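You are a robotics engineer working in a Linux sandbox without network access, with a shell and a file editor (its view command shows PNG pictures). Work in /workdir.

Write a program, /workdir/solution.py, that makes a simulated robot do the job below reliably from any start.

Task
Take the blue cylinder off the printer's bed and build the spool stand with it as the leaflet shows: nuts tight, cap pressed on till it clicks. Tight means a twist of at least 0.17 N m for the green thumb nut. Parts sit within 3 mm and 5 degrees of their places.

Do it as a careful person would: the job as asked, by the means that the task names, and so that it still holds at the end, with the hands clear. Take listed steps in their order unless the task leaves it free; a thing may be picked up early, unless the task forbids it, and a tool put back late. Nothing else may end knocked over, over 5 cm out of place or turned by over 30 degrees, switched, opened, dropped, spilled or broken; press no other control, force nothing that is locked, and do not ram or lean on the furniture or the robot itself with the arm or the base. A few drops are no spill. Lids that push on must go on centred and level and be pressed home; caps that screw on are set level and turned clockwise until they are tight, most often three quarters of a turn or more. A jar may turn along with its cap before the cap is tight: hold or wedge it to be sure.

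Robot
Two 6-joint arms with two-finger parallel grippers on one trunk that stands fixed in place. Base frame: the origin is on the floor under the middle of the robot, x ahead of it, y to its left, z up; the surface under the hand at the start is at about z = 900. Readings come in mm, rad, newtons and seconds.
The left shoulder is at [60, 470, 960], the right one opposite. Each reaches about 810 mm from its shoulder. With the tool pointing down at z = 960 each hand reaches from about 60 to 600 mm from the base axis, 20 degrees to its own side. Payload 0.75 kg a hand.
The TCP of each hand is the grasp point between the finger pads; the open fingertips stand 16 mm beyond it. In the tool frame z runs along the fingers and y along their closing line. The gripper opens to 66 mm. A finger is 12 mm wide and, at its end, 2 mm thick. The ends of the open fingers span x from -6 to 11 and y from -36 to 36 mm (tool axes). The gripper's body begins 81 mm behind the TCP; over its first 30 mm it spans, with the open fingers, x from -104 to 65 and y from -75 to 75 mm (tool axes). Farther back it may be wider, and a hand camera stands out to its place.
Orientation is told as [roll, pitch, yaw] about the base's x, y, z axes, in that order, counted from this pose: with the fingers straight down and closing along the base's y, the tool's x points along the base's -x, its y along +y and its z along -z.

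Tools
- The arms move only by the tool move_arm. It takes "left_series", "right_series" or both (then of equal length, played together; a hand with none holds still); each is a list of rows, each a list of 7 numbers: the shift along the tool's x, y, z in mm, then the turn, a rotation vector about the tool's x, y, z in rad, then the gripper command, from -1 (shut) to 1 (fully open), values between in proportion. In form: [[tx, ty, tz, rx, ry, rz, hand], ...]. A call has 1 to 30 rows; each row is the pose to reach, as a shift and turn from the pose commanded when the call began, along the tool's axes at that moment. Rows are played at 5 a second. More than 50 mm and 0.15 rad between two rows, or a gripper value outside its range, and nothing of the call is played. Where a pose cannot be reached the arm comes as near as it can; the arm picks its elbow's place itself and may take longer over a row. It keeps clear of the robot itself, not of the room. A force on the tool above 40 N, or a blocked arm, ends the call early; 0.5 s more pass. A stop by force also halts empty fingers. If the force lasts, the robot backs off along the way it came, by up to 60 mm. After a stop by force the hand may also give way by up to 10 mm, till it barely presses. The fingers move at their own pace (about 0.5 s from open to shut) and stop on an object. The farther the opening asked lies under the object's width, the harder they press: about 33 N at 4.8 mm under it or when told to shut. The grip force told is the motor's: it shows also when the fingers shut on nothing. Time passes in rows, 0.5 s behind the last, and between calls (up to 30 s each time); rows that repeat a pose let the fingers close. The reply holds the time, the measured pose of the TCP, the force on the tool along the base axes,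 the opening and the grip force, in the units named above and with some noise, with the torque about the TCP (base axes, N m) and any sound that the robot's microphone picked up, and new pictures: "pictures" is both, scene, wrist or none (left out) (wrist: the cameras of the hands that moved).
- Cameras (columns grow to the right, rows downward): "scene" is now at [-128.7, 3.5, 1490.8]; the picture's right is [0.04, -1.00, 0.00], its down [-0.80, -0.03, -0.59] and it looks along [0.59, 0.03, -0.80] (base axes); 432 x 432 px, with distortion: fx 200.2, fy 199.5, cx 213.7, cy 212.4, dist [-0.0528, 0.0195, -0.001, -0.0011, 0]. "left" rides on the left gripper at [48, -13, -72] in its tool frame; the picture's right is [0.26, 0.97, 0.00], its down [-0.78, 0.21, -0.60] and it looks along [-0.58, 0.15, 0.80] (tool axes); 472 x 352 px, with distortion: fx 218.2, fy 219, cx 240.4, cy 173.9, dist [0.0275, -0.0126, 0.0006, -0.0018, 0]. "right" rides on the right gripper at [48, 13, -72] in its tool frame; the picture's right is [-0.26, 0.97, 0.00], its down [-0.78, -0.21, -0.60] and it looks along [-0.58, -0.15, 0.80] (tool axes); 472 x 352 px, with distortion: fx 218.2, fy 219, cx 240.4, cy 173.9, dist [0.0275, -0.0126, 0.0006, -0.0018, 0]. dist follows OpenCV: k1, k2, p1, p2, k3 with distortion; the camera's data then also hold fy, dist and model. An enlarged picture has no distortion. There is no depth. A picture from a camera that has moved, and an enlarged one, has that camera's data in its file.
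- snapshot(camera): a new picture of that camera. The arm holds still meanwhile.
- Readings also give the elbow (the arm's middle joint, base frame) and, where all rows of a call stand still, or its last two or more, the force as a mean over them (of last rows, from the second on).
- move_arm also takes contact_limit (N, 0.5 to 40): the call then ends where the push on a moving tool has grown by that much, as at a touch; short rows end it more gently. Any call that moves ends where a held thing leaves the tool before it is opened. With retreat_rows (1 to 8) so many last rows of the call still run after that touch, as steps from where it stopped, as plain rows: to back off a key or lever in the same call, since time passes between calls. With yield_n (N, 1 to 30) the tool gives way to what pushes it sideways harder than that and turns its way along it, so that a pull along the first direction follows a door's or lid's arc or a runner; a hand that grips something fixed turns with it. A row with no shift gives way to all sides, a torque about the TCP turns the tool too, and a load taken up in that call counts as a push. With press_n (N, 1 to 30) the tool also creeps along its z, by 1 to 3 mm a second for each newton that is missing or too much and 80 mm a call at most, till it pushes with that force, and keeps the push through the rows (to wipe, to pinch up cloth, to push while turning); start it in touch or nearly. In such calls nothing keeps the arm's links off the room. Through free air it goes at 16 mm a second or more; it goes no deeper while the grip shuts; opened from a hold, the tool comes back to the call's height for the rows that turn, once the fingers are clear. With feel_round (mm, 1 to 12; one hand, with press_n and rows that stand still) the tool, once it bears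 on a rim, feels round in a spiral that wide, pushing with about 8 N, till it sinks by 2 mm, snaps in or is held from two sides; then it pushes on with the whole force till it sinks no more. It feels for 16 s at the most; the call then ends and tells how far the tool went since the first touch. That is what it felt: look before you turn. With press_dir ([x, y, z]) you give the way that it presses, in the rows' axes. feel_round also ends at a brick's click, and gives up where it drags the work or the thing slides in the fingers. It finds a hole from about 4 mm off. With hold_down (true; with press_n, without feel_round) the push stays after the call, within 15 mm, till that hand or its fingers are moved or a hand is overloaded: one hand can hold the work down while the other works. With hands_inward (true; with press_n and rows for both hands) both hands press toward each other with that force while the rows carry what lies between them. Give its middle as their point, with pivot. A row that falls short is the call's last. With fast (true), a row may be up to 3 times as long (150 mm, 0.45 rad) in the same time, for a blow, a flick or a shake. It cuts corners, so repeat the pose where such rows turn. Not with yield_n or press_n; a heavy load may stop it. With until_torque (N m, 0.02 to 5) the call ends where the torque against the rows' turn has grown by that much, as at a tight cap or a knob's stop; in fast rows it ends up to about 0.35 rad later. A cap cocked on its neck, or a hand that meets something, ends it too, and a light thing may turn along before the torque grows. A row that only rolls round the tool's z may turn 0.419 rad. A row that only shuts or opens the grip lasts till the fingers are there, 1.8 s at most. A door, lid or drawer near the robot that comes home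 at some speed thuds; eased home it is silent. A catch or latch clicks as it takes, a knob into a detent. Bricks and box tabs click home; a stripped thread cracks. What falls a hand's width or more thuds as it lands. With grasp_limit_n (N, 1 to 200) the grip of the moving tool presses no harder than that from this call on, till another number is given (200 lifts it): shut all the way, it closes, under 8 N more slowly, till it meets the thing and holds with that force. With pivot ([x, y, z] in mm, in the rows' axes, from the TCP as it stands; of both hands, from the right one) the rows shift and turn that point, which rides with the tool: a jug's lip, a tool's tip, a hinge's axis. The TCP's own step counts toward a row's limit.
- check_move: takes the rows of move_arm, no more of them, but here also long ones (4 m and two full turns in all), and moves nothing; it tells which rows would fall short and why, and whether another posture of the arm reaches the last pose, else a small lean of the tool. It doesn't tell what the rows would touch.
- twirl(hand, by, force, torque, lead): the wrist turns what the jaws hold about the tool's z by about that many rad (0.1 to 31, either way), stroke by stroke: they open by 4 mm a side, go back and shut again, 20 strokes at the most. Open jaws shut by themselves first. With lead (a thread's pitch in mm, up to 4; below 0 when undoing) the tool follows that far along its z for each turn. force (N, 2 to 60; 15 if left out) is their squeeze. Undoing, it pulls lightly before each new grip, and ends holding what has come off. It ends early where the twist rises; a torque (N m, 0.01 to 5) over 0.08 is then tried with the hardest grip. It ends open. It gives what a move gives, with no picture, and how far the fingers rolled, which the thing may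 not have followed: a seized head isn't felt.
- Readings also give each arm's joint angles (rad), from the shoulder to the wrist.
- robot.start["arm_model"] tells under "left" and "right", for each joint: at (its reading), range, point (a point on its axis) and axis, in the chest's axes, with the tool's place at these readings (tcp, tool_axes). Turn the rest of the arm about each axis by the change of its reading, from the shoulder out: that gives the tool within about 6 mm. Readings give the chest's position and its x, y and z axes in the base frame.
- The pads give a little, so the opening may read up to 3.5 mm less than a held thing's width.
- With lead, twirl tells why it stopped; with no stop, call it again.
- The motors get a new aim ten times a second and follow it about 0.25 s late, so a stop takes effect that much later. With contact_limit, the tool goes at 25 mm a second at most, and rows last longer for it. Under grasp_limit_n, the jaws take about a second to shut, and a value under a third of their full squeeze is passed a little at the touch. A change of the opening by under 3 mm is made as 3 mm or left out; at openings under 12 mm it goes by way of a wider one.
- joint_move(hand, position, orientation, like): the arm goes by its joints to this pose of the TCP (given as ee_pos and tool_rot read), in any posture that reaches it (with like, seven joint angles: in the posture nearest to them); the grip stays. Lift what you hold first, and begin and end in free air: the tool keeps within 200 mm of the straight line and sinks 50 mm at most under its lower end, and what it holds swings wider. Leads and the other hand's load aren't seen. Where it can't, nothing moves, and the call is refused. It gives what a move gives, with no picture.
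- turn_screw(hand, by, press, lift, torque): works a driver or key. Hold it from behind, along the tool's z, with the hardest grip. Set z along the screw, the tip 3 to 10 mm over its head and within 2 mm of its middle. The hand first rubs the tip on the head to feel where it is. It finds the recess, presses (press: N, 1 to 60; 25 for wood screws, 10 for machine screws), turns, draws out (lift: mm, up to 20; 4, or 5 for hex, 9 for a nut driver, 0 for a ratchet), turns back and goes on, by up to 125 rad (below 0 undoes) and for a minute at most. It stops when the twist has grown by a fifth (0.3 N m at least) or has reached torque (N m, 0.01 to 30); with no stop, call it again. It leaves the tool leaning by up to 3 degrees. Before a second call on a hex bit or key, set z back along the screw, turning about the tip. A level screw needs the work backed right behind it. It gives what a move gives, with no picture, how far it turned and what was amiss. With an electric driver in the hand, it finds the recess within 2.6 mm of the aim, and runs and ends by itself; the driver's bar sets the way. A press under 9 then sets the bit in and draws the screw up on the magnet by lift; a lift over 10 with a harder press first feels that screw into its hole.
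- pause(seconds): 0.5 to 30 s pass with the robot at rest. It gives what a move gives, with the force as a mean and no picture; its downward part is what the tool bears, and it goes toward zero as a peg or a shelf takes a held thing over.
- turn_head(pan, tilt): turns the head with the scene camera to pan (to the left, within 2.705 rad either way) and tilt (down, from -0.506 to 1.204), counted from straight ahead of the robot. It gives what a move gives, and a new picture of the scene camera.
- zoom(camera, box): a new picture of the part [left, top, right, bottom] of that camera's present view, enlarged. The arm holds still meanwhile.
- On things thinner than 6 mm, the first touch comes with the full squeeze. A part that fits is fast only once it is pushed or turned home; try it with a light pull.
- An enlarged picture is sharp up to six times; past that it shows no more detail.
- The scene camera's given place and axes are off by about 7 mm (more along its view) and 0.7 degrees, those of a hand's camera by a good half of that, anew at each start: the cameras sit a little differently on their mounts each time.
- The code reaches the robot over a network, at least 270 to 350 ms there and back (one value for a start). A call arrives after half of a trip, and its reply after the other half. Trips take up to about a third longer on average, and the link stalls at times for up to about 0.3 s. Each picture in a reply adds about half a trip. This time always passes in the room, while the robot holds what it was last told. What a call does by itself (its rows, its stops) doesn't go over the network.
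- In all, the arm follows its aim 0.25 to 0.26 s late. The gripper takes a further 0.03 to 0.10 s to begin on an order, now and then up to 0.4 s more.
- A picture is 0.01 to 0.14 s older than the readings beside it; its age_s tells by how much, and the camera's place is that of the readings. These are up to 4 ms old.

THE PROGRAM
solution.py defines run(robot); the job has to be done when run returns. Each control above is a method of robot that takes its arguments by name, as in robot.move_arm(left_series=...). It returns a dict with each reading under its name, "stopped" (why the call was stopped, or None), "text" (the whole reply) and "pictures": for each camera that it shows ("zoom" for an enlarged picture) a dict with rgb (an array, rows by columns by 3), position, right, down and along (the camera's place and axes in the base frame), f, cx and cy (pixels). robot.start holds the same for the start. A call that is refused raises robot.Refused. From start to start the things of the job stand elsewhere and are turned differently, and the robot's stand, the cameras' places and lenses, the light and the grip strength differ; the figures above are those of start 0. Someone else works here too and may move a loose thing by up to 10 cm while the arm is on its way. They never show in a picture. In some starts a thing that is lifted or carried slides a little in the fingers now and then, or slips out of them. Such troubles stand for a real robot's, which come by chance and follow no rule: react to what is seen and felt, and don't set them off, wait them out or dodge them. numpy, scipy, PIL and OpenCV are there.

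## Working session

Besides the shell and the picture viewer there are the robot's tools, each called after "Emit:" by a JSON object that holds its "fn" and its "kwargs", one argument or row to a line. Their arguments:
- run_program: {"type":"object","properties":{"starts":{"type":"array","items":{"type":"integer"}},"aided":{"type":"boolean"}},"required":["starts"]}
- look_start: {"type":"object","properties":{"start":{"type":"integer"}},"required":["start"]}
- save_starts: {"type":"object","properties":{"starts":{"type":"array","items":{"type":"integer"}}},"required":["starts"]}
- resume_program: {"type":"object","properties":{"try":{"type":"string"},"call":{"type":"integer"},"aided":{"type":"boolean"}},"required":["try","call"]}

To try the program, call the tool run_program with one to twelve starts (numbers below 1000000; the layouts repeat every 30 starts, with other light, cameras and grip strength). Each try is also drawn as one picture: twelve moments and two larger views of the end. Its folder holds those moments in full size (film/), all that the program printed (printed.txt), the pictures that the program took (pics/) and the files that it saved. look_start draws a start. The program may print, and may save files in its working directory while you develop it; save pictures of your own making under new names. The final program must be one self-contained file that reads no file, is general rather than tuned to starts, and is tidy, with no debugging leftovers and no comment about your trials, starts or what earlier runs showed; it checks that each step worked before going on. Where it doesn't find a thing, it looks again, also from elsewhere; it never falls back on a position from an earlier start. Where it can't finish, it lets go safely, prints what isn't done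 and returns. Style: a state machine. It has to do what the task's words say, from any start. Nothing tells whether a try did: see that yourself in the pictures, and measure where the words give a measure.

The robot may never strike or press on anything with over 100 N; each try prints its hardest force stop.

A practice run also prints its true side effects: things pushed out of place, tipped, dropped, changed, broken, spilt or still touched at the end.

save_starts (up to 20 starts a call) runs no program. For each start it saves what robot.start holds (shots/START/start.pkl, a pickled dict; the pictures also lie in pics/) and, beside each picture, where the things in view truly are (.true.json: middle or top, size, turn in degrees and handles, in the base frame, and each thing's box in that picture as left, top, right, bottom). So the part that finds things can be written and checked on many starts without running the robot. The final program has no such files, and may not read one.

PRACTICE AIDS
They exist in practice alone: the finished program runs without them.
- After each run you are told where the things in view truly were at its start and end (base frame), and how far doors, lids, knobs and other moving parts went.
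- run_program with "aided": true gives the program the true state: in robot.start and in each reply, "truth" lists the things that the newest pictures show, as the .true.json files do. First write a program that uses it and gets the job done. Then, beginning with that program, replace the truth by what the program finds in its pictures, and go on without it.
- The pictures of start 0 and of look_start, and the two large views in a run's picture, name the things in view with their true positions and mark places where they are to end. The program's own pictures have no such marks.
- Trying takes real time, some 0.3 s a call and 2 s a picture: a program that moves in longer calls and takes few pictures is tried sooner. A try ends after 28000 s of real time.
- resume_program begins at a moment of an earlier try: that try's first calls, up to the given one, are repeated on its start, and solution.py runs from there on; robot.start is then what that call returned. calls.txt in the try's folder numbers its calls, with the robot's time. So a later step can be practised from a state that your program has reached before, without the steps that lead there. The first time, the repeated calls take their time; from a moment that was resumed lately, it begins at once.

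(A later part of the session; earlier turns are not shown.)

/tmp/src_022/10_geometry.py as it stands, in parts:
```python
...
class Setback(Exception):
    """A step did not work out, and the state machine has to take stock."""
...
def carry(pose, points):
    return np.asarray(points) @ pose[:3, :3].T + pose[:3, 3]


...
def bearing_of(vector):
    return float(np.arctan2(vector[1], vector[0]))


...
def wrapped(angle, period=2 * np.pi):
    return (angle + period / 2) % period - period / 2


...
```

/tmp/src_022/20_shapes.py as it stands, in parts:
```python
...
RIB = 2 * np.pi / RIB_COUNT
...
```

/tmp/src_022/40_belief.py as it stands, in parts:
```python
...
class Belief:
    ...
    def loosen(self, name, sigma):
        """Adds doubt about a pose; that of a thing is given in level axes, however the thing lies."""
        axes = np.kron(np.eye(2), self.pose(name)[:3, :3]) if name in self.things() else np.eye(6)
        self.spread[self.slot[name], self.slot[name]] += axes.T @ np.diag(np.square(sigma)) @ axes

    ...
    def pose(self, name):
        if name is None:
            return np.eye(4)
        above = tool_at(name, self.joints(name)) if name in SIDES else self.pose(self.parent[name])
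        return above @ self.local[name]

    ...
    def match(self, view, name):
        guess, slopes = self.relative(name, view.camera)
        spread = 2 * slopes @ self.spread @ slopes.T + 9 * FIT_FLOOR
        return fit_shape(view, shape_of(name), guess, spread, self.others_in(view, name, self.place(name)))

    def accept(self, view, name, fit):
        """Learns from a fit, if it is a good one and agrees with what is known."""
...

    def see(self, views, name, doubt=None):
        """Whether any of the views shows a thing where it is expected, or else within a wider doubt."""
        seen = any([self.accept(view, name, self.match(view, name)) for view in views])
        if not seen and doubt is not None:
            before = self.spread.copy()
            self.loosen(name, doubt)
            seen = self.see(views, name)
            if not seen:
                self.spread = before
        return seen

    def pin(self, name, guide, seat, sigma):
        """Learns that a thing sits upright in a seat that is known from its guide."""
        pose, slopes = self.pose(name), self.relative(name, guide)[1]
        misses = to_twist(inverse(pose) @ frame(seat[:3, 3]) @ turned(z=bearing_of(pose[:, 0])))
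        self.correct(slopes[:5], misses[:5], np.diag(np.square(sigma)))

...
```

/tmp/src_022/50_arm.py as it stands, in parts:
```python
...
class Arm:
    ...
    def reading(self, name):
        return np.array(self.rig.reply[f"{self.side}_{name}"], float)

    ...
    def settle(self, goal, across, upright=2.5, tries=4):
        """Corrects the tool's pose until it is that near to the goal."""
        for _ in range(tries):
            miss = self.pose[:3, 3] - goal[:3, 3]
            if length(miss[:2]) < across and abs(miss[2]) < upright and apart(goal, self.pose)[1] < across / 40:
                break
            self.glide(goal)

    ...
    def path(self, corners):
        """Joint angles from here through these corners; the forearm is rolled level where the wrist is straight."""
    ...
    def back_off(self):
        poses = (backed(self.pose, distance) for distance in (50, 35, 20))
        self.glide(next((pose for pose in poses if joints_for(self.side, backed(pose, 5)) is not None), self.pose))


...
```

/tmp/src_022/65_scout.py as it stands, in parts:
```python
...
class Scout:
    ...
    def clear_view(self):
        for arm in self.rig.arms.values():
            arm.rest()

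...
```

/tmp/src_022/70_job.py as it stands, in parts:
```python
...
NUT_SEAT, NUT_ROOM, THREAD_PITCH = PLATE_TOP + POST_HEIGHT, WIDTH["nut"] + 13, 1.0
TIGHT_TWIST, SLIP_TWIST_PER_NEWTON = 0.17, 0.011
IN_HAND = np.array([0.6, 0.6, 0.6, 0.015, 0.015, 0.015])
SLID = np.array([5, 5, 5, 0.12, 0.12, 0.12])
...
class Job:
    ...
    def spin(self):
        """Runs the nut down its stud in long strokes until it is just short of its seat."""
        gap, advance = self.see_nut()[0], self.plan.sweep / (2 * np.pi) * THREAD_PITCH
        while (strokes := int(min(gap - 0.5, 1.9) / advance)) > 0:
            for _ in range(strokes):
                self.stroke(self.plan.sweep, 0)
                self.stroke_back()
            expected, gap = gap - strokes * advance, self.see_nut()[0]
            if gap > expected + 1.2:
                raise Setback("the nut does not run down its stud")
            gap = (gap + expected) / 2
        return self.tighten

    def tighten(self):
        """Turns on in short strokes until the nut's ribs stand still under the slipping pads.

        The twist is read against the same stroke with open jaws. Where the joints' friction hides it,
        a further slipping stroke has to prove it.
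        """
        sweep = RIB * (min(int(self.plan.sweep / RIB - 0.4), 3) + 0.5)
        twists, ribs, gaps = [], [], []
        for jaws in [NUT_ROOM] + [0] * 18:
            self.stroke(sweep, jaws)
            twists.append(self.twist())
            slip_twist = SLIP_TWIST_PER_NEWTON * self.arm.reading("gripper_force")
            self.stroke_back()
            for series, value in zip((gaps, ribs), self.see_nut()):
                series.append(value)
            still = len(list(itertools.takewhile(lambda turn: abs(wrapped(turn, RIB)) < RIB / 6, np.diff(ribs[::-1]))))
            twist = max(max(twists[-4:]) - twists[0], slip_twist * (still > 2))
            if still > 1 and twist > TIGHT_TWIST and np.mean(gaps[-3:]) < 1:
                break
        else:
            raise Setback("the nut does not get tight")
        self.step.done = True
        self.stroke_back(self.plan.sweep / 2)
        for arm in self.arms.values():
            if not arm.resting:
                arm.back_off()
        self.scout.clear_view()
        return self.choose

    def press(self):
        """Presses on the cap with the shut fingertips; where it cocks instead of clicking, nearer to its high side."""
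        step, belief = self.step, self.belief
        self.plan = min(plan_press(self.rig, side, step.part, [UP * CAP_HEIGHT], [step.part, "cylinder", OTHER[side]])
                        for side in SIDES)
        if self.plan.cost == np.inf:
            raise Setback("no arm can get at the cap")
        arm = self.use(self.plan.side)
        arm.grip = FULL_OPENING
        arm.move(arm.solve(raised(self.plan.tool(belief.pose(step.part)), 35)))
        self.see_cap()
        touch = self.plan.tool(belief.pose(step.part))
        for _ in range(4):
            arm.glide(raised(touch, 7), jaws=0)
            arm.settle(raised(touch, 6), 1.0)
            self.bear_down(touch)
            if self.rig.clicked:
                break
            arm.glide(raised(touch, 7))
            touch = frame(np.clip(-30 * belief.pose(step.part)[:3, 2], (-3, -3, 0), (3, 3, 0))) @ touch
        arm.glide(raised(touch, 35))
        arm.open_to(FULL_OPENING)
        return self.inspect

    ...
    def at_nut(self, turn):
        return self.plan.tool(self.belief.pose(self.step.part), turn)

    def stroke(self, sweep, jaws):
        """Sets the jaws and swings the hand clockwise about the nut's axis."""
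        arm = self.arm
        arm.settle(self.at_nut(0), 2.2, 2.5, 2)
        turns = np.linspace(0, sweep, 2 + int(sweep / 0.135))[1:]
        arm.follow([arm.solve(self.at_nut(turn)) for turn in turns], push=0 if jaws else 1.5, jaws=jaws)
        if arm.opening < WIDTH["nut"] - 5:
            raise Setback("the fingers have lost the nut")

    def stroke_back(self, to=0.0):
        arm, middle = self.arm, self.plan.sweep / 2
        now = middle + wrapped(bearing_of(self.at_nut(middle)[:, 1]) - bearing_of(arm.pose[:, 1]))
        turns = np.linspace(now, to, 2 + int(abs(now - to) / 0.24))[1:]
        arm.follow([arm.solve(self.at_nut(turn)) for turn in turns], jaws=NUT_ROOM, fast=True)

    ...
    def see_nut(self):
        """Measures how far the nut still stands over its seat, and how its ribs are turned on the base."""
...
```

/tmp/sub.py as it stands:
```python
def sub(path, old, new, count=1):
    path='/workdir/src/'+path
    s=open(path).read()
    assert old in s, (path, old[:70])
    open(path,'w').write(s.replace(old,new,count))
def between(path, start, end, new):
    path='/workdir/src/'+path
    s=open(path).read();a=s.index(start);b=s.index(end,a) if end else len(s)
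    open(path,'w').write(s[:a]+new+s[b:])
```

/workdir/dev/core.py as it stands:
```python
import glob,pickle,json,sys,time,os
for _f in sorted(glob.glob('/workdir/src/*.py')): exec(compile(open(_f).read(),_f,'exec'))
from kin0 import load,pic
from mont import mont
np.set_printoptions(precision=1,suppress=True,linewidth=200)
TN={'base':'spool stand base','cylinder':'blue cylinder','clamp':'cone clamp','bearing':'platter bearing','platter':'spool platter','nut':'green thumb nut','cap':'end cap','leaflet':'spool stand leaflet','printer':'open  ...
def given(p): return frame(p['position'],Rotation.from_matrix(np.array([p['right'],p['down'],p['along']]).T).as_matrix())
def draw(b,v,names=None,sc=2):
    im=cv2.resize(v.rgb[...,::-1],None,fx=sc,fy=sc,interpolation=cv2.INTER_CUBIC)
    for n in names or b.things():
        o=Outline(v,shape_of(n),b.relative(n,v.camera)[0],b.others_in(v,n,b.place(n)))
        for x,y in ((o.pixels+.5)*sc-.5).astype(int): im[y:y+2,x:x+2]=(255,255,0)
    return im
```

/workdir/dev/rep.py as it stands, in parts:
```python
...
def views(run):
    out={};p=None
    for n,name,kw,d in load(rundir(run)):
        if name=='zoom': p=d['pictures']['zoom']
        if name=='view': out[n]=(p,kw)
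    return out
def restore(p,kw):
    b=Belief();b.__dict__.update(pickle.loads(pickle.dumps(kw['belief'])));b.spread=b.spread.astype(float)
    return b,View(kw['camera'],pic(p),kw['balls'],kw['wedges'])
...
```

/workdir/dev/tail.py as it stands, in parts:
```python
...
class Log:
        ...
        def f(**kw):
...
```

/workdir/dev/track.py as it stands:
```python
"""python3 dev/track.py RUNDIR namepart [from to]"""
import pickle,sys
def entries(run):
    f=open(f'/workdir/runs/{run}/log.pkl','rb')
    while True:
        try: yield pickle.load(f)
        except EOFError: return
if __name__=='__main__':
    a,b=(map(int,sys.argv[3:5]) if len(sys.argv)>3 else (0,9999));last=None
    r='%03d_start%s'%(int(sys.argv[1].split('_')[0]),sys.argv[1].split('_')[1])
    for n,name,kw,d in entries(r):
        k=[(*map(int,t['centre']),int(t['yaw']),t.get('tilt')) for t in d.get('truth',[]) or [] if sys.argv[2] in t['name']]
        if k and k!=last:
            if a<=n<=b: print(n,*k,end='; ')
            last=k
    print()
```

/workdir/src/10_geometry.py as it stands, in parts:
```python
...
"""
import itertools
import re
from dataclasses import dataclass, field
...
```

```bash
cd /workdir && awk '/STATE steady second/,/STATE choose/' runs/022_start17/trace.txt | grep -v "see . base\|see . clamp" | cut -c1-170 | awk 'NR<14 || NR>45'
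```

```text
 206  459.9 STATE steady second nut tight  real1188
 207  469.1   go l [536.6 140.5 966.2] miss[-1.6 -0.9 -3.6] dq[-3  4  2  1  2  1] F[-12   7  -1] Tz-0.03 o0.0
 208  470.9   go l [536.6 140.5 935.2] miss[-0.2  0.  -0.1] dq[ 0  2 -4  0  6 -2] F[ 1 -2  4] Tz-0.05 o0.0
 209  473.5   go l [536.6 140.5 931.2] miss[-1.3  0.9 -0.6] dq[-5 -1  1 19  5 -2] F[10 -8 20] Tz-0.03 o0.0
 210  475.7   go r [487.4 -28.6 994.3] miss[0.2 1.5 1.2] dq[ 1  1 -4  1 -2  0] F[-5 -3  1] Tz-0.06 o36.3
 211  475.7   see r nut b ok q0.85 s0.95 c20 e[-3.8  1.7  0.2] tilt1/0
 211  475.7   gap 5.74 2.4 [(931.0, -84.0), (959.0, -61.0)]
 212  478.2   go r [507.4  -3.8 968.7] miss[-0.7 -0.1 -1.1] dq[ 1  0  4  2 -2 -1] F[-11 -10  -1] Tz-0.01 o36.3
 213  480.3   go r [511.   -4.9 968.6] miss[ 0.3 -0.4 -1.2] dq[-1 -1  6  2 -4 -6] F[-18 -11  -3] Tz-0.21 o36.3
 213  480.3 STATE spin second nut tight right nut b cost8.6 lean0.88 h17 hd12 sw1.65 real1223
 214  480.3   see r nut b ok q0.89 s0.95 c20 e[-4.8  1.4  0.4] tilt1/0
 214  480.3   gap 5.85 -0.0 [(931.0, -84.0), (959.0, -61.0)]
 215  484.9   go r [504.4  -0.9 968.4] miss[ 2.4 -1.2 -0.5] dq[ -8  -5   8  10 -16   1] F[ -2 -10   0] Tz0.15 o23.1
 246  587.5   go r [509.   -5.9 965. ] miss[ 0.4 -0.6 -0.3] dq[-1 -4  9  3 -6 -6] F[-19 -10  -2] Tz-0.17 o37.8
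 247  591.4   go r [503.4  -1.3 965. ] miss[ 1.9 -0.9  0. ] dq[-7 -2  0 13 -7 -4] F[ -7 -12   1] Tz0.17 o23.7
 248  594.6   go r [509.   -5.9 965. ] miss[ 0.3 -0.  -0.1] dq[ 0  0 -1 -3 -1  1] F[-18 -11  -2] Tz-0.19 o37.7
 249  598.5   go r [503.4  -1.3 965. ] miss[ 1.8 -0.9 -0.1] dq[ -7  -3   2  13 -10  -3] F[ -6 -14   1] Tz0.18 o23.2
 250  601.4   go r [509.   -5.9 965. ] miss[ 0.2 -0.6 -1. ] dq[ 0  0  2 -5 -1  1] F[-18 -10  -1] Tz-0.16 o37.2
 251  605.6   go r [503.4  -1.3 965. ] miss[-0.  -0.9 -0.2] dq[-4 -4  3 14 -2  4] F[ -8 -15   0] Tz0.22 o23.2
 252  608.5   go r [509.   -5.9 965. ] miss[ 0.3  0.  -0.5] dq[ 1  2 -3 -5  1  2] F[-19 -11  -3] Tz-0.21 o37.2
 253  612.4   go r [503.4  -1.3 965. ] miss[ 1.3 -1.4 -0.2] dq[ -7  -6   7  13 -10   2] F[ -7 -13   0] Tz0.15 o23.2
 254  615.5   go r [509.   -5.9 965. ] miss[ 0.2 -0.7 -1. ] dq[-2  0  5  4 -1 -8] F[-19 -10  -2] Tz-0.16 o37.2
 255  619.4   go r [503.4  -1.3 965. ] miss[ 0.1 -1.3 -0.4] dq[-5 -7  9 14 -9  5] F[ -7 -15   0] Tz0.21 o23.2
 256  622.6   go r [509.   -5.9 965. ] miss[ 0.9 -0.9 -0.6] dq[-2  2 -2  1  2  1] F[-19 -12  -2] Tz-0.21 o37.2
 257  622.6   see r nut b ok q0.72 s0.96 c20 e[-5.8  0.9  0.2] tilt1/0
 257  622.6   gap 0.73 3.8 [(931.0, -84.0), (954.0, -133.0)]
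 257  622.6 STATE tighten second nut tight  real1611
 258  625.6   go r [504.7  -4.7 963.5] miss[ 0.2 -0.6 -0.4] dq[ -4   1  -3  29   7 -26] F[12 11 -1] Tz0.04 o37.2
 258  625.6   twist 0.05
 259  627.8   go r [508.9  -6.1 963.5] miss[ 0.3 -0.6 -1. ] dq[ 0  2 -4 -5  3  3] F[-19 -10  -1] Tz-0.18 o37.2
 260  627.8   see r nut b ok q0.87 s0.95 c19 e[-5.7  0.7  0.2] tilt1/0
 260  627.8   gap 0.72 4.0 [(931.0, -84.0), (954.0, -133.0)]
 261  631.1   go r [504.9  -5.  963.4] miss[-1.3 -2.6 -0. ] dq[ -4  -6   3  26  15 -18] F[7 6 1] Tz0.3 o23.7
 261  631.1   twist 0.31
 262  633.4   go r [509.1  -6.4 963.5] miss[-0.5 -1.  -0.4] dq[ 0 -2  4 -4  2  0] F[-18 -10  -2] Tz-0.17 o37.5
 263  633.4   see r nut b ok q0.83 s0.95 c20 e[-5.8  0.7  0.1] tilt1/0
 263  633.4   gap 0.61 2.1 [(931.0, -84.0), (954.0, 180.0)]
 264  636.8   go r [504.8  -4.9 963.3] miss[-1.4 -2.5  0.8] dq[-2 -8  5 10 13  0] F[8 6 2] Tz0.15 o23.5
 264  636.8   twist 0.17
 265  639.1   go r [508.9  -6.3 963.3] miss[ 0.9 -0.9 -0.4] dq[-2  2 -3  0  3  2] F[-18 -11  -2] Tz-0.18 o37.5
 266  639.1   see r nut b ok q0.88 s0.93 c21 e[-5.8  0.5 -0. ] tilt1/0
 266  639.1   gap 0.45 2.6 [(931.0, -84.0), (954.0, 120.0)]
 267  641.7   go r [505.1  -5.4 962.9] miss[ 0.3 -1.  -0.3] dq[-2  0  1  7  3 -6] F[12 10 -2] Tz0.09 o37.5
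 268  644.3   go l [522.1 156.3 976.8] miss[-0.6  0.5  0.9] dq[ 0 -1 -3  2  7 -2] F[ 1 -1 -6] Tz0.06 o0.0
 269  646.2   go r [480.5 -36.4 994.7] miss[ 0.5  0.2 -0.3] dq[ -1   2  -3   7   3 -11] F[11  9 -2] Tz-0.07 o37.5
 270  652.0   go l [ -74.1  176.9 1092.5] miss[-0.1 -2.4 -1.5] dq[ 3  8 -3 -1 -3 -2] F[-1 -3 -1] Tz0.03 o0.0
 272  659.1   go r [ 264.5 -660.5 1116.7] miss[ 2.  -1.3 -1. ] dq[ 1  7 -3  1 -4 -1] F[ 4 -2 -1] Tz0.04 o37.5
 273  660.1 STATE choose second nut tight  real1696
```

```bash
cd /workdir/dev && cat > tribs.py <<'E'
import sys,glob,os,re,numpy as np
from scipy.spatial.transform import Rotation as R
from track import entries
rows=[]
for r in sorted(glob.glob('/workdir/runs/022_start*')+glob.glob('/workdir/runs/020_start*')):
    run=os.path.basename(r);tr=open(r+'/trace.txt').read().split('\n')
    E={n:(name,kw,d) for n,name,kw,d in entries(run) if name in('move_arm','zoom')}
    state=None;last=None;out=[];pend=None
    for l in tr:
        w=l.split()
        if len(w)>3 and w[2]=='STATE':
            if out: print(run[2:],' '.join(out),'gap',gap)
            state=w[3];out=[];last=None
        if state!='tighten' or len(w)<4: continue
        if w[2]=='twist':
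            n=int(w[0]);side='left' if 'left_series' in E[n][1] else 'right'
            m=max(k for k in E if k<n and E[k][0]=='move_arm')
            yw=[np.degrees(np.arctan2(*R.from_euler('xyz',E[k][2][side+'_tool_rot']).as_matrix()[[1,0],1])) for k in(m,n)]
            pend=(yw[0]-yw[1]+180)%360-180
        if w[2]=='gap':
            gap=float(w[3]);rib=float(w[4]);t=eval(l[l.index('['):]);y=t[-1][1]-t[0][1]
            if last: 
                dn=(last[1]-y+60)%360-60;dr=(last[0]-rib+7.5)%15-7.5
                out.append(f'{pend:.0f}/{dn:.0f}/{dr:.1f}');rows.append((pend,dn,dr))
            last=(rib,y)
a=np.array(rows);f=a[a[:,1]>44]
print('hand-nut',np.percentile(f[:,0]-f[:,1],[0,5,25,50,75,95,100]));print('rib err',np.percentile((a[:,2]-a[:,1]+7.5)%15-7.5,[0,5,25,50,75,95,100]))
E
python3 tribs.py
```

```text
0_start10 52/52/5.7 52/54/-4.9 52/53/-7.3 52/52/5.4 52/48/2.6 52/9/-4.9 52/2/3.5 52/1/0.6 52/0/0.8 52/1/-1.9 gap 0.43
0_start10 53/53/-6.7 53/57/-3.9 52/55/-4.8 52/53/-6.5 52/52/6.8 52/53/-6.6 53/55/-5.6 53/54/-6.1 52/46/0.8 52/15/0.0 gap -0.29
0_start13 51/52/5.3 51/54/-4.7 51/54/-6.2 51/52/6.3 51/51/5.8 51/55/-5.8 50/52/-7.4 50/6/6.2 50/1/0.9 50/1/0.0 gap 0.23
0_start13 54/51/-7.5 53/56/-4.1 53/55/-7.1 53/53/-6.3 52/42/-2.7 53/5/5.3 53/0/0.5 53/1/-0.5 gap -0.21
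0_start14 52/54/-6.4 53/54/-5.5 52/52/6.5 53/52/7.4 52/55/-5.8 51/1/0.9 52/0/0.8 gap 0.57
0_start14 53/52/-7.4 52/54/-6.7 53/52/-7.5 53/52/6.8 51/48/2.8 52/10/-4.9 52/0/0.3 52/1/0.6 gap -0.18
0_start15 52/55/-5.2 52/54/-5.9 52/52/7.0 52/53/-7.1 52/53/6.9 51/23/-6.2 51/0/0.5 51/1/0.7 gap 0.28
0_start15 52/53/7.4 53/55/-6.6 53/53/-5.9 53/52/6.6 51/44/-2.6 51/2/3.4 52/0/0.3 52/1/0.7 gap 0.27
0_start4 52/52/6.3 52/54/-5.9 52/53/-6.6 52/55/-6.2 52/40/-4.0 52/4/2.6 52/0/0.6 52/1/-0.1 gap 0.15
0_start4 53/54/7.2 53/52/-7.2 53/15/-0.1 52/1/0.7 gap 0.52
0_start5 53/58/-1.7 gap 0.69
0_start5 53/55/-5.1 54/46/1.4 53/56/-4.3 53/54/-6.5 53/54/-5.4 53/53/-7.1 53/52/6.0 53/31/2.0 53/10/-5.0 53/3/3.0 53/0/0.1 53/1/1.0 gap 0.09
0_start5 51/53/-6.9 51/53/-7.2 52/53/6.9 51/51/6.3 51/53/7.2 51/54/-4.5 51/52/5.7 51/19/4.2 51/1/-0.2 50/0/1.4 gap 0.13
0_start8 52/53/-6.9 52/45/-0.2 51/19/4.0 51/1/0.6 52/0/0.4 gap 0.21
0_start8 53/58/-1.5 52/54/-5.4 52/49/3.1 53/51/4.8 52/55/-4.4 52/44/-1.3 52/19/3.2 52/1/0.8 52/0/0.4 gap -0.06
0_start9 51/53/-5.9 51/44/-1.5 52/7/6.8 51/2/2.0 51/1/0.2 gap 0.43
0_start9 52/52/7.2 52/53/-7.3 51/50/4.5 50/10/-5.1 50/1/0.1 50/0/1.4 gap 0.26
2_start11 53/55/-5.4 53/53/-6.1 53/47/1.0 52/10/-4.6 52/0/0.6 53/1/-0.7 gap 0.41
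2_start11 53/52/-7.1 52/51/5.2 52/16/0.9 52/1/0.4 gap 0.36
2_start15 52/54/-6.6 52/52/-7.2 52/53/7.4 52/52/-7.4 52/55/-5.9 51/21/6.6 51/1/1.4 51/1/0.2 gap 0.42
2_start15 53/52/-7.3 52/53/-7.3 51/30/0.1 51/2/1.6 gap 0.38
2_start16 51/6/7.0 52/2/1.4 52/0/0.2 gap 0.78
2_start16 53/55/-5.4 53/55/-5.1 53/52/-7.5 53/45/0.0 52/2/1.5 gap 0.26
2_start17 52/54/-6.1 52/51/6.1 52/53/-6.3 52/54/-7.0 51/34/3.8 51/6/6.0 51/12/-2.2 51/0/0.0 gap -0.04
2_start17 53/47/1.9 53/60/-0.5 gap 0.45
2_start18 53/53/-6.6 53/53/-7.3 53/48/2.4 53/55/-5.0 52/39/-5.0 52/18/1.0 51/2/4.7 52/1/0.1 52/0/-0.1 gap 0.52
2_start18 51/52/6.8 51/2/2.0 51/1/1.2 gap 0.44
2_start19 52/53/-6.0 52/53/6.7 52/52/-7.1 52/54/-6.3 52/54/-6.8 52/53/-7.1 51/44/-1.1 51/1/0.6 gap -0.17
2_start19 54/52/6.8 54/55/-4.8 54/54/-5.3 54/45/-0.7 54/52/-6.4 54/49/3.5 54/17/1.7 54/2/1.9 54/1/0.9 gap 0.14
2_start2 51/52/-7.1 51/56/-4.9 51/47/2.9 51/13/-3.0 51/0/0.8 51/12/-3.6 51/0/0.1 51/1/0.7 gap 0.54
2_start2 52/52/6.4 52/53/-6.5 52/53/7.0 52/51/6.8 52/52/6.4 51/16/0.7 51/0/-0.3 gap 0.46
2_start22 52/51/6.8 52/54/-6.0 51/54/-6.8 51/15/-0.4 52/0/0.4 gap 0.47
2_start22 52/57/-1.2 52/55/-6.9 52/53/-6.8 52/45/-0.8 52/54/-5.0 52/34/4.3 52/6/5.3 52/0/0.8 52/1/-0.3 gap 0.2
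2_start23 53/52/6.7 53/54/-6.6 53/53/-6.5 53/53/-6.8 54/52/5.7 53/55/-4.5 53/54/-7.5 52/26/-2.1 53/1/0.4 gap -0.01
2_start23 50/52/-7.1 50/55/-5.8 50/34/3.7 50/10/-4.2 50/3/2.2 50/0/0.1 gap 0.26
2_start24 53/55/-4.4 52/53/-6.8 52/53/6.7 52/51/7.4 52/54/-6.3 52/18/3.3 52/1/0.1 52/0/-0.5 gap 0.19
2_start24 54/55/-5.9 54/54/-6.0 54/54/-6.1 54/52/-7.3 54/53/7.4 53/20/5.3 53/4/4.1 54/8/-7.2 53/11/-3.1 53/0/0.3 53/1/0.5 gap 0.35
2_start4 52/52/6.4 52/53/-6.5 52/54/-6.9 52/53/7.4 52/44/-1.1 52/5/4.4 52/0/0.7 52/1/0.5 gap 0.19
2_start4 53/52/6.9 53/53/7.3 52/18/3.5 52/1/0.2 52/0/0.5 gap 0.58
2_start6 53/55/-5.3 53/50/5.2 53/54/-5.9 53/57/-2.6 53/56/-5.2 53/54/-5.8 53/48/2.6 53/25/-4.6 53/6/5.4 53/1/0.7 53/3/3.6 52/0/-0.9 53/1/1.2 gap -0.21
2_start6 53/52/5.2 52/53/-4.6 53/52/6.4 53/52/5.3 52/48/4.2 52/6/5.1 52/0/1.0 52/1/0.3 gap 0.29
hand-nut [-6.6143021  -3.82481966 -1.75777768 -0.72113092  0.58828014  4.77588602
  8.69615952]
rib err [-2.9  -1.33 -0.6  -0.1   0.4   1.1   2.7 ]
```

```bash
cd /workdir && for a in "2 309 330" "6 333 352" "11 58 125"; do set -- $a; echo == $1; awk -v a=$2 -v b=$3 '$1>=a && $1<=b' runs/022_start$1/trace.txt | grep -v "see . base\|see . cylinder ok\|see . nut . ok\|STATE choose" | sed 's/dq\[[^]]*\]//' | cut -c1-130; done; python3 dev/track.py 22_2 platter 300 340;  python3 dev/track.py 22_6 platter 330 360; python3 dev/track.py 22_11 clamp 50 130
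```

```text
== 2
 309  713.6   go r [371.7  71.3 983. ] miss[-0.5 -1.3  2.5]  F[-1 -1  3] Tz-0.01 o66.0
 310  713.6   see r platter ok q0.77 s0.82 c14 e[-6.5  1.1  0.2] tilt0/0
 311  716.1   go r [387.8 100.1 956.1] miss[-1.3 -0.8 -2.4]  F[ -7 -12  -1] Tz-0.02 o66.0
 312  716.1   see r platter ok q0.80 s0.77 c16 e[-6.5  0.5  0.1] tilt0/0
 313  718.0   go r [396.1 113.9 941.2] miss[ 0.2 -1.1 -1. ]  F[ -8 -14   0] Tz-0.01 o66.0
 314  719.4   grip r 0 -> 48.8 29.3
 315  721.5   go r [395.7 114.2 975.1] miss[ 0.1 -0.7 -1.1]  F[-1 -2 -7] Tz0.03 o48.8
 316  721.5   see r platter ok q0.79 s0.59 c9 e[-6.7  0.3  0.9] tilt0/0
 316  721.5 STATE bring platter on the shaft  real1811
 317  725.1    TEXT heard: thud | stopped in row 8 (right hand): the held thing left the tool
 317  725.1 SETBACK the right arm: stopped in row 8 (right hand): the held thing left the tool; the commanded pose is now the meas
 317  725.1 STATE recover platter on the shaft  real1815
 318  726.6   grip r 10.0 -> 9.9 0.1
 319  728.6   go r [ 359.7  -33.1 1163.7] miss[ 0.3  1.5 -3.4]  F[ 6 10  4] Tz0.01 o9.9
 320  730.0   go l [ -74.1  176.9 1092.5] miss[ 0.1 -0.3  0.1]  F[0 0 4] Tz0.02 o0.0
 322  737.6   go r [ 264.5 -660.5 1116.7] miss[ 3.4 -1.8  4.4]  F[ 4 -2  0] Tz-0.05 o9.9
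 323  738.7 STATE search platter on the shaft  real1828
 326  738.7   see s platter ok q0.93 s0.93 c33 e[-5.1 -0.  -2.2] tilt1/0
 327  738.7   see s platter ok q0.91 s0.93 c30 e[-5.  -0.1 -2.4] tilt1/0
 327  738.7 STATE take platter on the shaft right platter cost1.7 lean0.70 h41 hd0 sw0.00 real1837
 329  751.9   go r [308.   48.9 988.4] miss[ 0.2 -2.  -2.1]  F[-2 -5  1] Tz0.0 o66.0
 330  751.9   see r platter ok q0.77 s0.83 c15 e[-6.6  0.5 -0. ] tilt0/0
== 6
 333  757.2   go r [427.9  67.6 982.6] miss[-0.4 -1.4 -4.3]  F[ -7 -11   0] Tz0.01 o65.9
 334  757.2   see r platter ok q0.78 s0.91 c18 e[-0.1 -0.2 -0. ] tilt0/0
 335  759.7   go r [445.9  94.8 955. ] miss[ 0.4 -0.1 -1.2]  F[-10 -13  -2] Tz-0.05 o65.9
 336  759.7   see r platter ok q0.83 s0.82 c23 e[-0.1 -0.4 -0. ] tilt0/0
 337  761.7   go r [455.2 108.2 940.3] miss[0.2 0.7 0.7]  F[2 2 4] Tz0.01 o65.9
 338  763.7   grip r 0 -> 49.0 28.3
 339  766.0   go r [455.6 108.9 976.1] miss[-0.8 -0.8 -3.2]  F[ 1  1 -6] Tz0.01 o49.0
 340  766.0   see r platter ok q0.78 s0.58 c14 e[-0.3 -0.7  0.3] tilt0/0
 340  766.0 STATE bring platter on the shaft  real1851
 341  769.6    TEXT stopped in row 5 (right hand): the held thing left the tool
 341  769.6 SETBACK the right arm: stopped in row 5 (right hand): the held thing left the tool; the commanded pose is now the meas
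 341  769.6 STATE recover platter on the shaft  real1855
 342  770.8   grip r 10.0 -> 9.9 0.1
 343  772.8   go r [ 397.8   23.6 1160. ] miss[ 0.6  2.  -3.8]  F[ 8 13  5] Tz-0.01 o9.9
 344  774.2   go l [ -74.1  176.9 1092.5] miss[ 0.6 -0.6  0.6]  F[1 0 4] Tz-0.01 o0.0
 346  782.0   go r [ 264.5 -660.5 1116.7] miss[3.4 0.8 0.9]  F[ 4 -5  4] Tz0.0 o9.9
 347  783.0 STATE search platter on the shaft  real1867
 350  783.0   see s platter ok q0.97 s0.93 c32 e[ 1.5 -1.3 -2.1] tilt1/0
 351  783.0   see s platter ok q0.97 s0.93 c31 e[ 1.7 -1.4 -2.5] tilt1/0
 351  783.0 STATE take platter on the shaft right platter cost1.6 lean0.85 h41 hd0 sw0.00 real1876
== 11
  58  126.8   go r [ 456.2 -199.   944.7] miss[1.  0.2 0.8]  F[0 2 4] Tz-0.14 o38.5
  59  126.8   see r clamp ok q0.84 s0.45 c22 e[ 0.9 -2.8 -0.1] tilt0/0
  60  128.8   go r [ 468.6 -204.4  927.1] miss[-0.2  1.   0.2]  F[2 3 4] Tz-0.14 o38.5
  61  130.2   grip r 0 -> 18.0 23.1
  62  132.3   go r [ 469.  -203.9  961.6] miss[-0.4  0.1  0.4]  F[ 1 -1 -7] Tz0.13 o18.0
  63  132.3   see r clamp ok q0.77 s0.28 c28 e[-0.  -3.5 -0.5] tilt1/0
  63  132.3 STATE bring clamp on the studs  real259
  64  135.7    TEXT stopped in row 5 (right hand): the held thing left the tool
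  64  135.7 SETBACK the right arm: stopped in row 5 (right hand): the held thing left the tool; the commanded pose is now the meas
  64  135.7 STATE recover clamp on the studs  real265
  65  137.0   grip r 10.0 -> 10.1 0.0
  66  139.1   go r [ 360.3 -123.1 1042.5] miss[ 0.1  0.3 -3. ]  F[ 1 -1 -6] Tz0.08 o10.1
  67  140.5   go l [ -74.1  176.9 1092.5] miss[-0.  -0.2  1. ]  F[-1  3  0] Tz0.02 o65.9
  69  148.7   go r [ 264.5 -660.5 1116.7] miss[ 1.8  0.3 -0.4]  F[ 4 -1  1] Tz-0.03 o10.1
  70  149.9 STATE search clamp on the studs  real284
  73  149.9   see s clamp ok q0.88 s0.73 c34 e[ 0.7 -3.1 -0.4] tilt48/47
  74  149.9   see s clamp ok q0.83 s0.74 c32 e[ 0.2 -3.3 -0.2] tilt47/47
  74  149.9 STATE take clamp on the studs left clamp cost12.2 lean0.60 h33 hd1 sw0.00 real304
  76  167.5   go l [415.1 -83.1 970.6] miss[-0.6  1.2 -0.9]  F[-6  7  1] Tz-0.03 o38.2
  77  167.5   see l clamp ok q0.77 s0.46 c30 e[-0.2 -2.2  0.4] tilt47/47
  78  170.3   go l [ 430.4 -110.7  943.6] miss[-4.2 -1.   4.2]  F[-14  16   2] Tz0.6 o38.2
  79  170.3   see l clamp ok q0.82 s0.44 c29 e[ 0.1 -2.2  0.3] tilt47/47
  80  172.4   go l [ 438.6 -125.6  929.3] miss[ 0.9  0.8 -1.1]  F[-10  15   0] Tz0.02 o38.2
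  81  173.9   grip l 0 -> 18.4 22.8
  82  175.9   go l [ 440.  -125.4  963.6] miss[-0.1  0.7  0.2]  F[-1  2 -6] Tz0.06 o17.6
  83  175.9   see l clamp ok q0.74 s0.16 c35 e[-2.6 -4.6  7.8] tilt49/49
  83  175.9 STATE bring clamp on the studs  real340
  84  182.8   go l [ 416.3  131.2 1081.8] miss[ 1.6 -0.2 -2.3]  F[-1  1 -4] Tz0.12 o17.6
  84  182.8 STATE fit clamp on the studs  real355
  86  182.8   see l clamp ok q0.69 s0.17 c39 e[-6.1 -0.5  3.4] tilt0/2
  86  182.8   see s clamp NO q0.85 s0.73 c34 e[-6.1 -0.5  3.4] tilt0/2
  87  185.8   go l [ 416.1  130.8 1067.9] miss[ 1.2  0.3 -1.4]  F[10 -6  4] Tz-0.13 o17.6
  88  188.3   go l [416.2 130.8 999.9] miss[-1.   1.  -1.3]  F[2 0 4] Tz-0.17 o17.6
  90  188.3   see l clamp ok q0.66 s0.16 c20 e[-6.1 -0.5  3.5] tilt0/2
  90  188.3   see s clamp NO q0.80 s0.60 c33 e[-6.1 -0.5  3.5] tilt0/2
  90  188.3   see l cylinder NO q0.71 s0.33 c14 e[-2.2 -1.3 -1.6] tilt0/4
  90  188.3   see s cylinder NO q0.43 s0.76 c27 e[-2.2 -1.3 -1.6] tilt0/4
  91  191.3   go l [416.5 130.3 997.6] miss[-0.4  0.7 -2. ]  F[-9  5 -2] Tz-0.06 o17.6
  92  192.8   go l [416.5 130.3 997.6] miss[ 1.1  0.1 -0.2]  F[-1 -1 -6] Tz0.11 o17.6
  93  194.1   go l [416.5 130.3 997.6] miss[0.4 0.4 0.1]  F[ 9 -7 -1] Tz0.03 o17.6
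  94  196.4   go l [416.5 130.3 985.6] miss[ 0.2 -1.2  7.1]  F[ 2  0 12] Tz-0.15 o17.6
  95  199.7   go l [416.5 130.3 985.6] miss[-0.   0.4  0.5]  F[ 8 -4  0] Tz-0.17 o17.6
  96  202.0   go l [416.5 130.3 974.6] miss[-0.2  1.1  3.1]  F[-3  4 10] Tz-0.2 o17.6
  97  203.5   go l [416.5 130.3 963.6] miss[-0.2  1.4 10.1]  F[-6 10 18] Tz-0.23 o17.6
  98  206.8   go l [416.5 130.3 963.6] miss[-0.6  1.6  8.4]  F[0 5 4] Tz-0.02 o17.6
  99  210.1   go l [416.5 130.3 963.6] miss[-0.4  1.8  7.5]  F[1 3 4] Tz-0.17 o17.6
 100  213.4   go l [416.5 130.3 963.6] miss[1.2 1.1 5.1]  F[6 0 2] Tz-0.19 o17.6
 101  214.5   go l [416.5 130.3 968.8] miss[0.7 1.2 0.1]  F[-7  5 -7] Tz0.12 o17.6
 101  214.5   lowered 39.1 of 14.0
 102  215.9   grip l 30.6 -> 30.6 0.1
 103  218.0   go l [ 410.5  160.  1009.3] miss[-0.2  0.3 -0.9]  F[ 0 -1 -5] Tz0.13 o30.6
 103  218.0 STATE check clamp on the studs  real449
 105  218.0   see s cylinder NO q0.49 s0.77 c31 e[-4.  -0.8 -1.8] tilt0/4
 105  218.0   see l cylinder NO q0.34 s0.44 c25 e[-4.  -0.8 -1.8] tilt0/4
 105  218.0   see s clamp NO q0.15 s0.70 c18 e[ -5.   -1.8 -20. ] tilt0/4
 105  218.0   see l clamp NO q0.19 s0.43 c22 e[ -5.   -1.8 -20. ] tilt0/4
 105  218.0   see s clamp ok q0.80 s0.72 c21 e[-1.6 -2.6  2.4] tilt4/4
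 105  218.0   see l clamp ok q0.64 s0.42 c22 e[ 0.4 -2.2  0.3] tilt3/4
 105  218.0 SETBACK the part has not gone down to its place
 105  218.0 STATE recover clamp on the studs  real454
 106  221.2   grip l 40.6 -> 40.3 0.1
 107  223.3   go l [ 404.5  190.3 1050.1] miss[0.8 0.8 1.1]  F[ 0 -1 -6] Tz0.16 o40.3
 108  229.6   go l [ -74.1  176.9 1092.5] miss[ 1.7 -0.  -0.6]  F[ 0  1 -4] Tz-0.05 o40.3
 109  230.8 STATE take clamp on the studs left clamp cost7.0 lean0.65 h28 hd1 sw0.00 real470
 110  236.8   go l [ 406.6  170.2 1013.8] miss[-0.8 -1.3  2.2]  F[ 4 -3  2] Tz-0.08 o37.4
 111  236.8   see l clamp ok q0.65 s0.42 c21 e[ 1.3 -2.3  0.3] tilt3/4
 112  239.7   go l [413.9 145.1 979.7] miss[-1.6  0.3 -0.7]  F[-6  5  0] Tz-0.17 o37.4
 113  239.7   see l clamp ok q0.65 s0.38 c21 e[ 0.8 -1.7  0.3] tilt3/4
 114  241.7   go l [417.5 133.1 962.4] miss[-1.3  1.6 -1.4]  F[-8  6 -1] Tz-0.16 o37.4
 115  243.0   go l [417.5 133.1 962.4] miss[-0.9  0.8 -1.2]  F[-5  5  0] Tz-0.17 o37.4
 116  244.7   grip l 0 -> 18.0 22.3
 117  246.7   go l [416.9 133.5 996.5] miss[0.  1.1 0.8]  F[-1  1 -6] Tz0.09 o18.0
 118  246.7   see l clamp ok q0.94 s0.12 c28 e[ 2.1 -1.2 -0.8] tilt5/3
 118  246.7 STATE bring clamp on the studs  real497
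 119  249.6   go l [ 416.9  134.6 1066. ] miss[-0.  -0.5 -0.9]  F[-1  0 -6] Tz0.1 o18.0
 120  251.2   go l [ 417.2  133.4 1074.6] miss[ 0.3 -0.2 -0.7]  F[-5  3 -2] Tz-0.03 o18.0
 120  251.2 STATE fit clamp on the studs  real506
 122  251.2   see l clamp ok q0.88 s0.12 c33 e[ 2.5 -1.7 -2. ] tilt0/1
 122  251.2   see s clamp ok q0.85 s0.74 c35 e[ 2.  -2.8 -1.3] tilt1/1
 123  254.3   go l [ 416.8  135.2 1061.2] miss[-0.3  0.  -0.5]  F[ 0 -1  4] Tz-0.14 o18.0
 124  256.4   go l [416.8 135.1 993.2] miss[-0.2  0.4  0. ]  F[3 0 4] Tz-0.18 o18.0
300 (414, -80, 1013, -143, 0) (404, 116, 926, -126, 0); 301 (414, -80, 1002, -143, 0) (404, 116, 926, -126, 0); 302 (414, -80, 990, -143, 0) (404, 116, 926, -126, 0); 303 (415, -80, 979, -143, 0) (404, 116, 926, -126, 0); 304 (415, -80, 970, -143, 0) (404, 116, 926, -126, 0); 305 (415, -80, 970, -142, 0) (404, 116, 926, -126, 0); 314 (415, -80, 970, -142, 0) (404, 117, 926, -126, 0); 315 (415, -80, 970, -142, 0) (404, 116, 960, -125, 0); 317 (415, -80, 970, -142, 0) (332, 89, 926, -2, 0); 336 (415, -80, 970, -142, 0) (331, 87, 959, -2, 1); 338 (415, -80, 970, -142, 0) (415, -79, 1094, -18, 0); 
339 (396, -124, 970, 96, 0) (456, 110, 958, 176, 0); 341 (396, -124, 970, 96, 0) (438, 85, 926, 174, 0); 360 (396, -124, 970, 96, 0) (438, 83, 958, 174, 0); 
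62 (531, -217, 960, 166, 0); 63 (532, -217, 961, 166, 0); 64 (500, -149, 923, 162, 47); 81 (501, -146, 924, 163, 49); 82 (501, -145, 950, 163, 49); 84 (424, 68, 1071, 97, 2); 87 (424, 68, 1058, 97, 2); 88 (422, 69, 990, 97, 2); 91 (423, 68, 987, 97, 2); 92 (425, 67, 989, 97, 2); 93 (424, 67, 990, 97, 2); 94 (426, 66, 981, 99, 5); 95 (426, 68, 973, 100, 7); 96 (426, 69, 964, 99, 7); 97 (426, 69, 961, 100, 6); 98 (426, 69, 961, 100, 5); 99 (426, 69, 960, 100, 5); 100 (428, 69, 959, 100, 4); 102 (423, 68, 959, 95, 4); 116 (423, 68, 959, 95, 3); 117 (423, 69, 995, 95, 3); 119 (422, 69, 1063, 95, 3); 120 (416, 67, 1077, 89, 1); 121 (416, 67, 1078, 89, 1); 123 (415, 69, 1063, 89, 1); 124 (416, 70, 996, 89, 1); 125 (415, 70, 995, 89, 1); 127 (418, 70, 994, 90, 0); 128 (417, 69, 994, 90, 0); 129 (416, 69, 994, 90, 1); 130 (417, 68, 986, 90, 0); 
```

```bash
cd /workdir && cat dev/sub.py && python3 - <<'E'
import sys;sys.path.insert(0,'dev')
from sub import *
between('70_job','    def tighten(self):','    def press(self):','''    def tighten(self):
        """Turns on in short strokes until the nut's ribs stand still under the slipping pads.

        A stroke moves a free nut on by some ribs and a half, and the next one meets the ribs as they were left.
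        The twist is read against a stroke with open jaws. Where the joints' friction hides it,
        a further slipping stroke has to prove it.
        """
        sweep = RIB * (np.clip(self.plan.sweep // RIB, 2, 4) - 0.5)
        twists, ribs, gaps = [], [], []
        for jaws, start in zip([NUT_ROOM] + [0] * 20, itertools.cycle((0, RIB / 2))):
            self.stroke(start, sweep, jaws)
            twists.append(self.twist())
            slip_twist = SLIP_TWIST_PER_NEWTON * self.arm.reading("gripper_force")
            self.stroke_back(RIB / 2 - start)
            for series, value in zip((gaps, ribs), self.see_nut()):
                series.append(value)
            still = len(list(itertools.takewhile(lambda turn: abs(wrapped(turn, RIB)) < RIB / 6, np.diff(ribs[::-1]))))
            twist = max(max(twists[-5:]) - twists[0], slip_twist * (still > 3))
            if still > 2 and twist > TIGHT_TWIST and np.mean(gaps[-3:]) < 1.3:
                break
        else:
            raise Setback("the nut does not get tight")
        self.step.done = True
        self.stroke_back(self.plan.sweep / 2)
        for arm in self.arms.values():
            if not arm.resting:
                arm.back_off()
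        self.scout.clear_view()
        return self.choose

''')
sub('70_job','self.stroke(self.plan.sweep, 0)','self.stroke(0, self.plan.sweep, 0)')
sub('70_job','''    def stroke(self, sweep, jaws):''','''    def stroke(self, start, sweep, jaws):''')
sub('70_job','''        arm.settle(self.at_nut(0), 2.2, 2.5, 2)
        turns = np.linspace(0, sweep, 2 + int(sweep / 0.135))[1:]''','''        arm.settle(self.at_nut(start), 2.2, 2.5, 2)
        turns = start + np.linspace(0, sweep, 2 + int(sweep / 0.135))[1:]''')
between('40_belief','    def see(self, views','    def pin(','''    def see(self, views, name, doubt=None):
        """How many views show a thing where it is expected or, if more of them agree on that, within a wider doubt."""
        doubter = copy.deepcopy(self)
        seen = sum(self.accept(view, name, self.match(view, name)) for view in views)
        if seen < len(views) and doubt is not None:
            doubter.loosen(name, doubt)
            if (agreeing := doubter.see(views, name)) > seen:
                vars(self).update(vars(doubter))
                return agreeing
        return seen

''')
sub('10_geometry','import itertools\n','import copy\nimport itertools\n')
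E
grep -n "def tighten" -A3 src/70_job.py | head; grep -n "def press" -B3 src/70_job.py; grep -n "def pin" -B3 src/40_belief.py
```

```text
def sub(path, old, new, count=1):
    path='/workdir/src/'+path
    s=open(path).read()
    assert old in s, (path, old[:70])
    open(path,'w').write(s.replace(old,new,count))
def between(path, start, end, new):
    path='/workdir/src/'+path
    s=open(path).read();a=s.index(start);b=s.index(end,a) if end else len(s)
    open(path,'w').write(s[:a]+new+s[b:])
239:    def tighten(self):
240-        """Turns on in short strokes until the nut's ribs stand still under the slipping pads.
241-
242-        The twist is read against the same stroke with open jaws. Where the joints' friction hides it,
265-        self.scout.clear_view()
266-        return self.choose
267-
268:    def press(self):
140-                self.spread = before
141-        return seen
142-
143:    def pin(self, name, guide, seat, sigma):Traceback (most recent call last):
  File "<stdin>", line 3, in <module>
  File "/workdir/dev/sub.py", line 8, in between
    s=open(path).read();a=s.index(start);b=s.index(end,a) if end else len(s)
      ~~~~^^^^^^
FileNotFoundError: [Errno 2] No such file or directory: '/workdir/src/70_job'
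```

```bash
cd /workdir && sed -i "s|path='/workdir/src/'+path|path='/workdir/src/'+path.removesuffix('.py')+'.py'|" dev/sub.py && python3 - <<'E'
import sys;sys.path.insert(0,'dev')
from sub import *
between('70_job','    def tighten(self):','    def press(self):','''    def tighten(self):
        """Turns on in short strokes until the nut's ribs stand still under the slipping pads.

        A stroke moves a free nut on by some ribs and a half, and the next one meets the ribs as they were left.
        The twist is read against a stroke with open jaws. Where the joints' friction hides it,
        a further slipping stroke has to prove it.
        """
        sweep = RIB * (np.clip(self.plan.sweep // RIB, 2, 4) - 0.5)
        twists, ribs, gaps = [], [], []
        for jaws, start in zip([NUT_ROOM] + [0] * 20, itertools.cycle((0, RIB / 2))):
            self.stroke(start, sweep, jaws)
            twists.append(self.twist())
            slip_twist = SLIP_TWIST_PER_NEWTON * self.arm.reading("gripper_force")
            self.stroke_back(RIB / 2 - start)
            for series, value in zip((gaps, ribs), self.see_nut()):
                series.append(value)
            still = len(list(itertools.takewhile(lambda turn: abs(wrapped(turn, RIB)) < RIB / 6, np.diff(ribs[::-1]))))
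            twist = max(max(twists[-5:]) - twists[0], slip_twist * (still > 3))
            if still > 2 and twist > TIGHT_TWIST and np.mean(gaps[-3:]) < 1.3:
                break
        else:
            raise Setback("the nut does not get tight")
        self.step.done = True
        self.stroke_back(self.plan.sweep / 2)
        for arm in self.arms.values():
            if not arm.resting:
                arm.back_off()
        self.scout.clear_view()
        return self.choose

''')
sub('70_job','self.stroke(self.plan.sweep, 0)','self.stroke(0, self.plan.sweep, 0)')
sub('70_job','''    def stroke(self, sweep, jaws):''','''    def stroke(self, start, sweep, jaws):''')
sub('70_job','''        arm.settle(self.at_nut(0), 2.2, 2.5, 2)
        turns = np.linspace(0, sweep, 2 + int(sweep / 0.135))[1:]''','''        arm.settle(self.at_nut(start), 2.2, 2.5, 2)
        turns = start + np.linspace(0, sweep, 2 + int(sweep / 0.135))[1:]''')
between('40_belief','    def see(self, views','    def pin(','''    def see(self, views, name, doubt=None):
        """How many views show a thing where it is expected or, if more of them agree on that, within a wider doubt."""
        doubter = copy.deepcopy(self)
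        seen = sum(self.accept(view, name, self.match(view, name)) for view in views)
        if seen < len(views) and doubt is not None:
            doubter.loosen(name, doubt)
            if (agreeing := doubter.see(views, name)) > seen:
                vars(self).update(vars(doubter))
                return agreeing
        return seen

''')
sub('10_geometry','import itertools\n','import copy\nimport itertools\n')
E
cd dev && cat > /tmp/t1.py <<'E'
from rep import *
V=views('22_11');print([k for k in V if 80<k<92])
b,v1=restore(*V[85]);_,v2=restore(*V[86])
b.loosen('clamp',IN_HAND)
print(carry(b.pose('clamp'),(0,0,25)),b.see([v1,v2],'clamp',SLID),carry(b.pose('clamp'),(0,0,25)),np.degrees(bearing_of(b.pose('clamp')[:,0])))
E
PYTHONPATH=. python3 /tmp/t1.py; SC=1.2 python3 rep.py 22_11 83:clamp 85:clamp 86:clamp 79:clamp
```

```text
83 clamp True 0.76 0.16 35.1 [ 490.8 -167.5  941.6]
85 clamp True 0.68 0.17 39.2 [ 418.    67.6 1049.4]
86 clamp False 0.85 0.73 33.9 [ 418.    67.5 1049.4]
79 clamp True 0.82 0.44 29.3 [ 494.3 -168.5  906.3]Traceback (most recent call last):
  File "/tmp/t1.py", line 1, in <module>
    from rep import *
  File "/workdir/dev/rep.py", line 2, in <module>
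    from core import *
  File "/workdir/dev/core.py", line 2, in <module>
    for _f in sorted(glob.glob('/workdir/src/*.py')): exec(compile(open(_f).read(),_f,'exec'))
                                                      ~~~~^^^^^^^^^^^^^^^^^^^^^^^^^^^^^^^^^^^^
  File "/workdir/src/10_geometry.py", line 12, in <module>
    import cv2
ModuleNotFoundError: No module named 'cv2'
```

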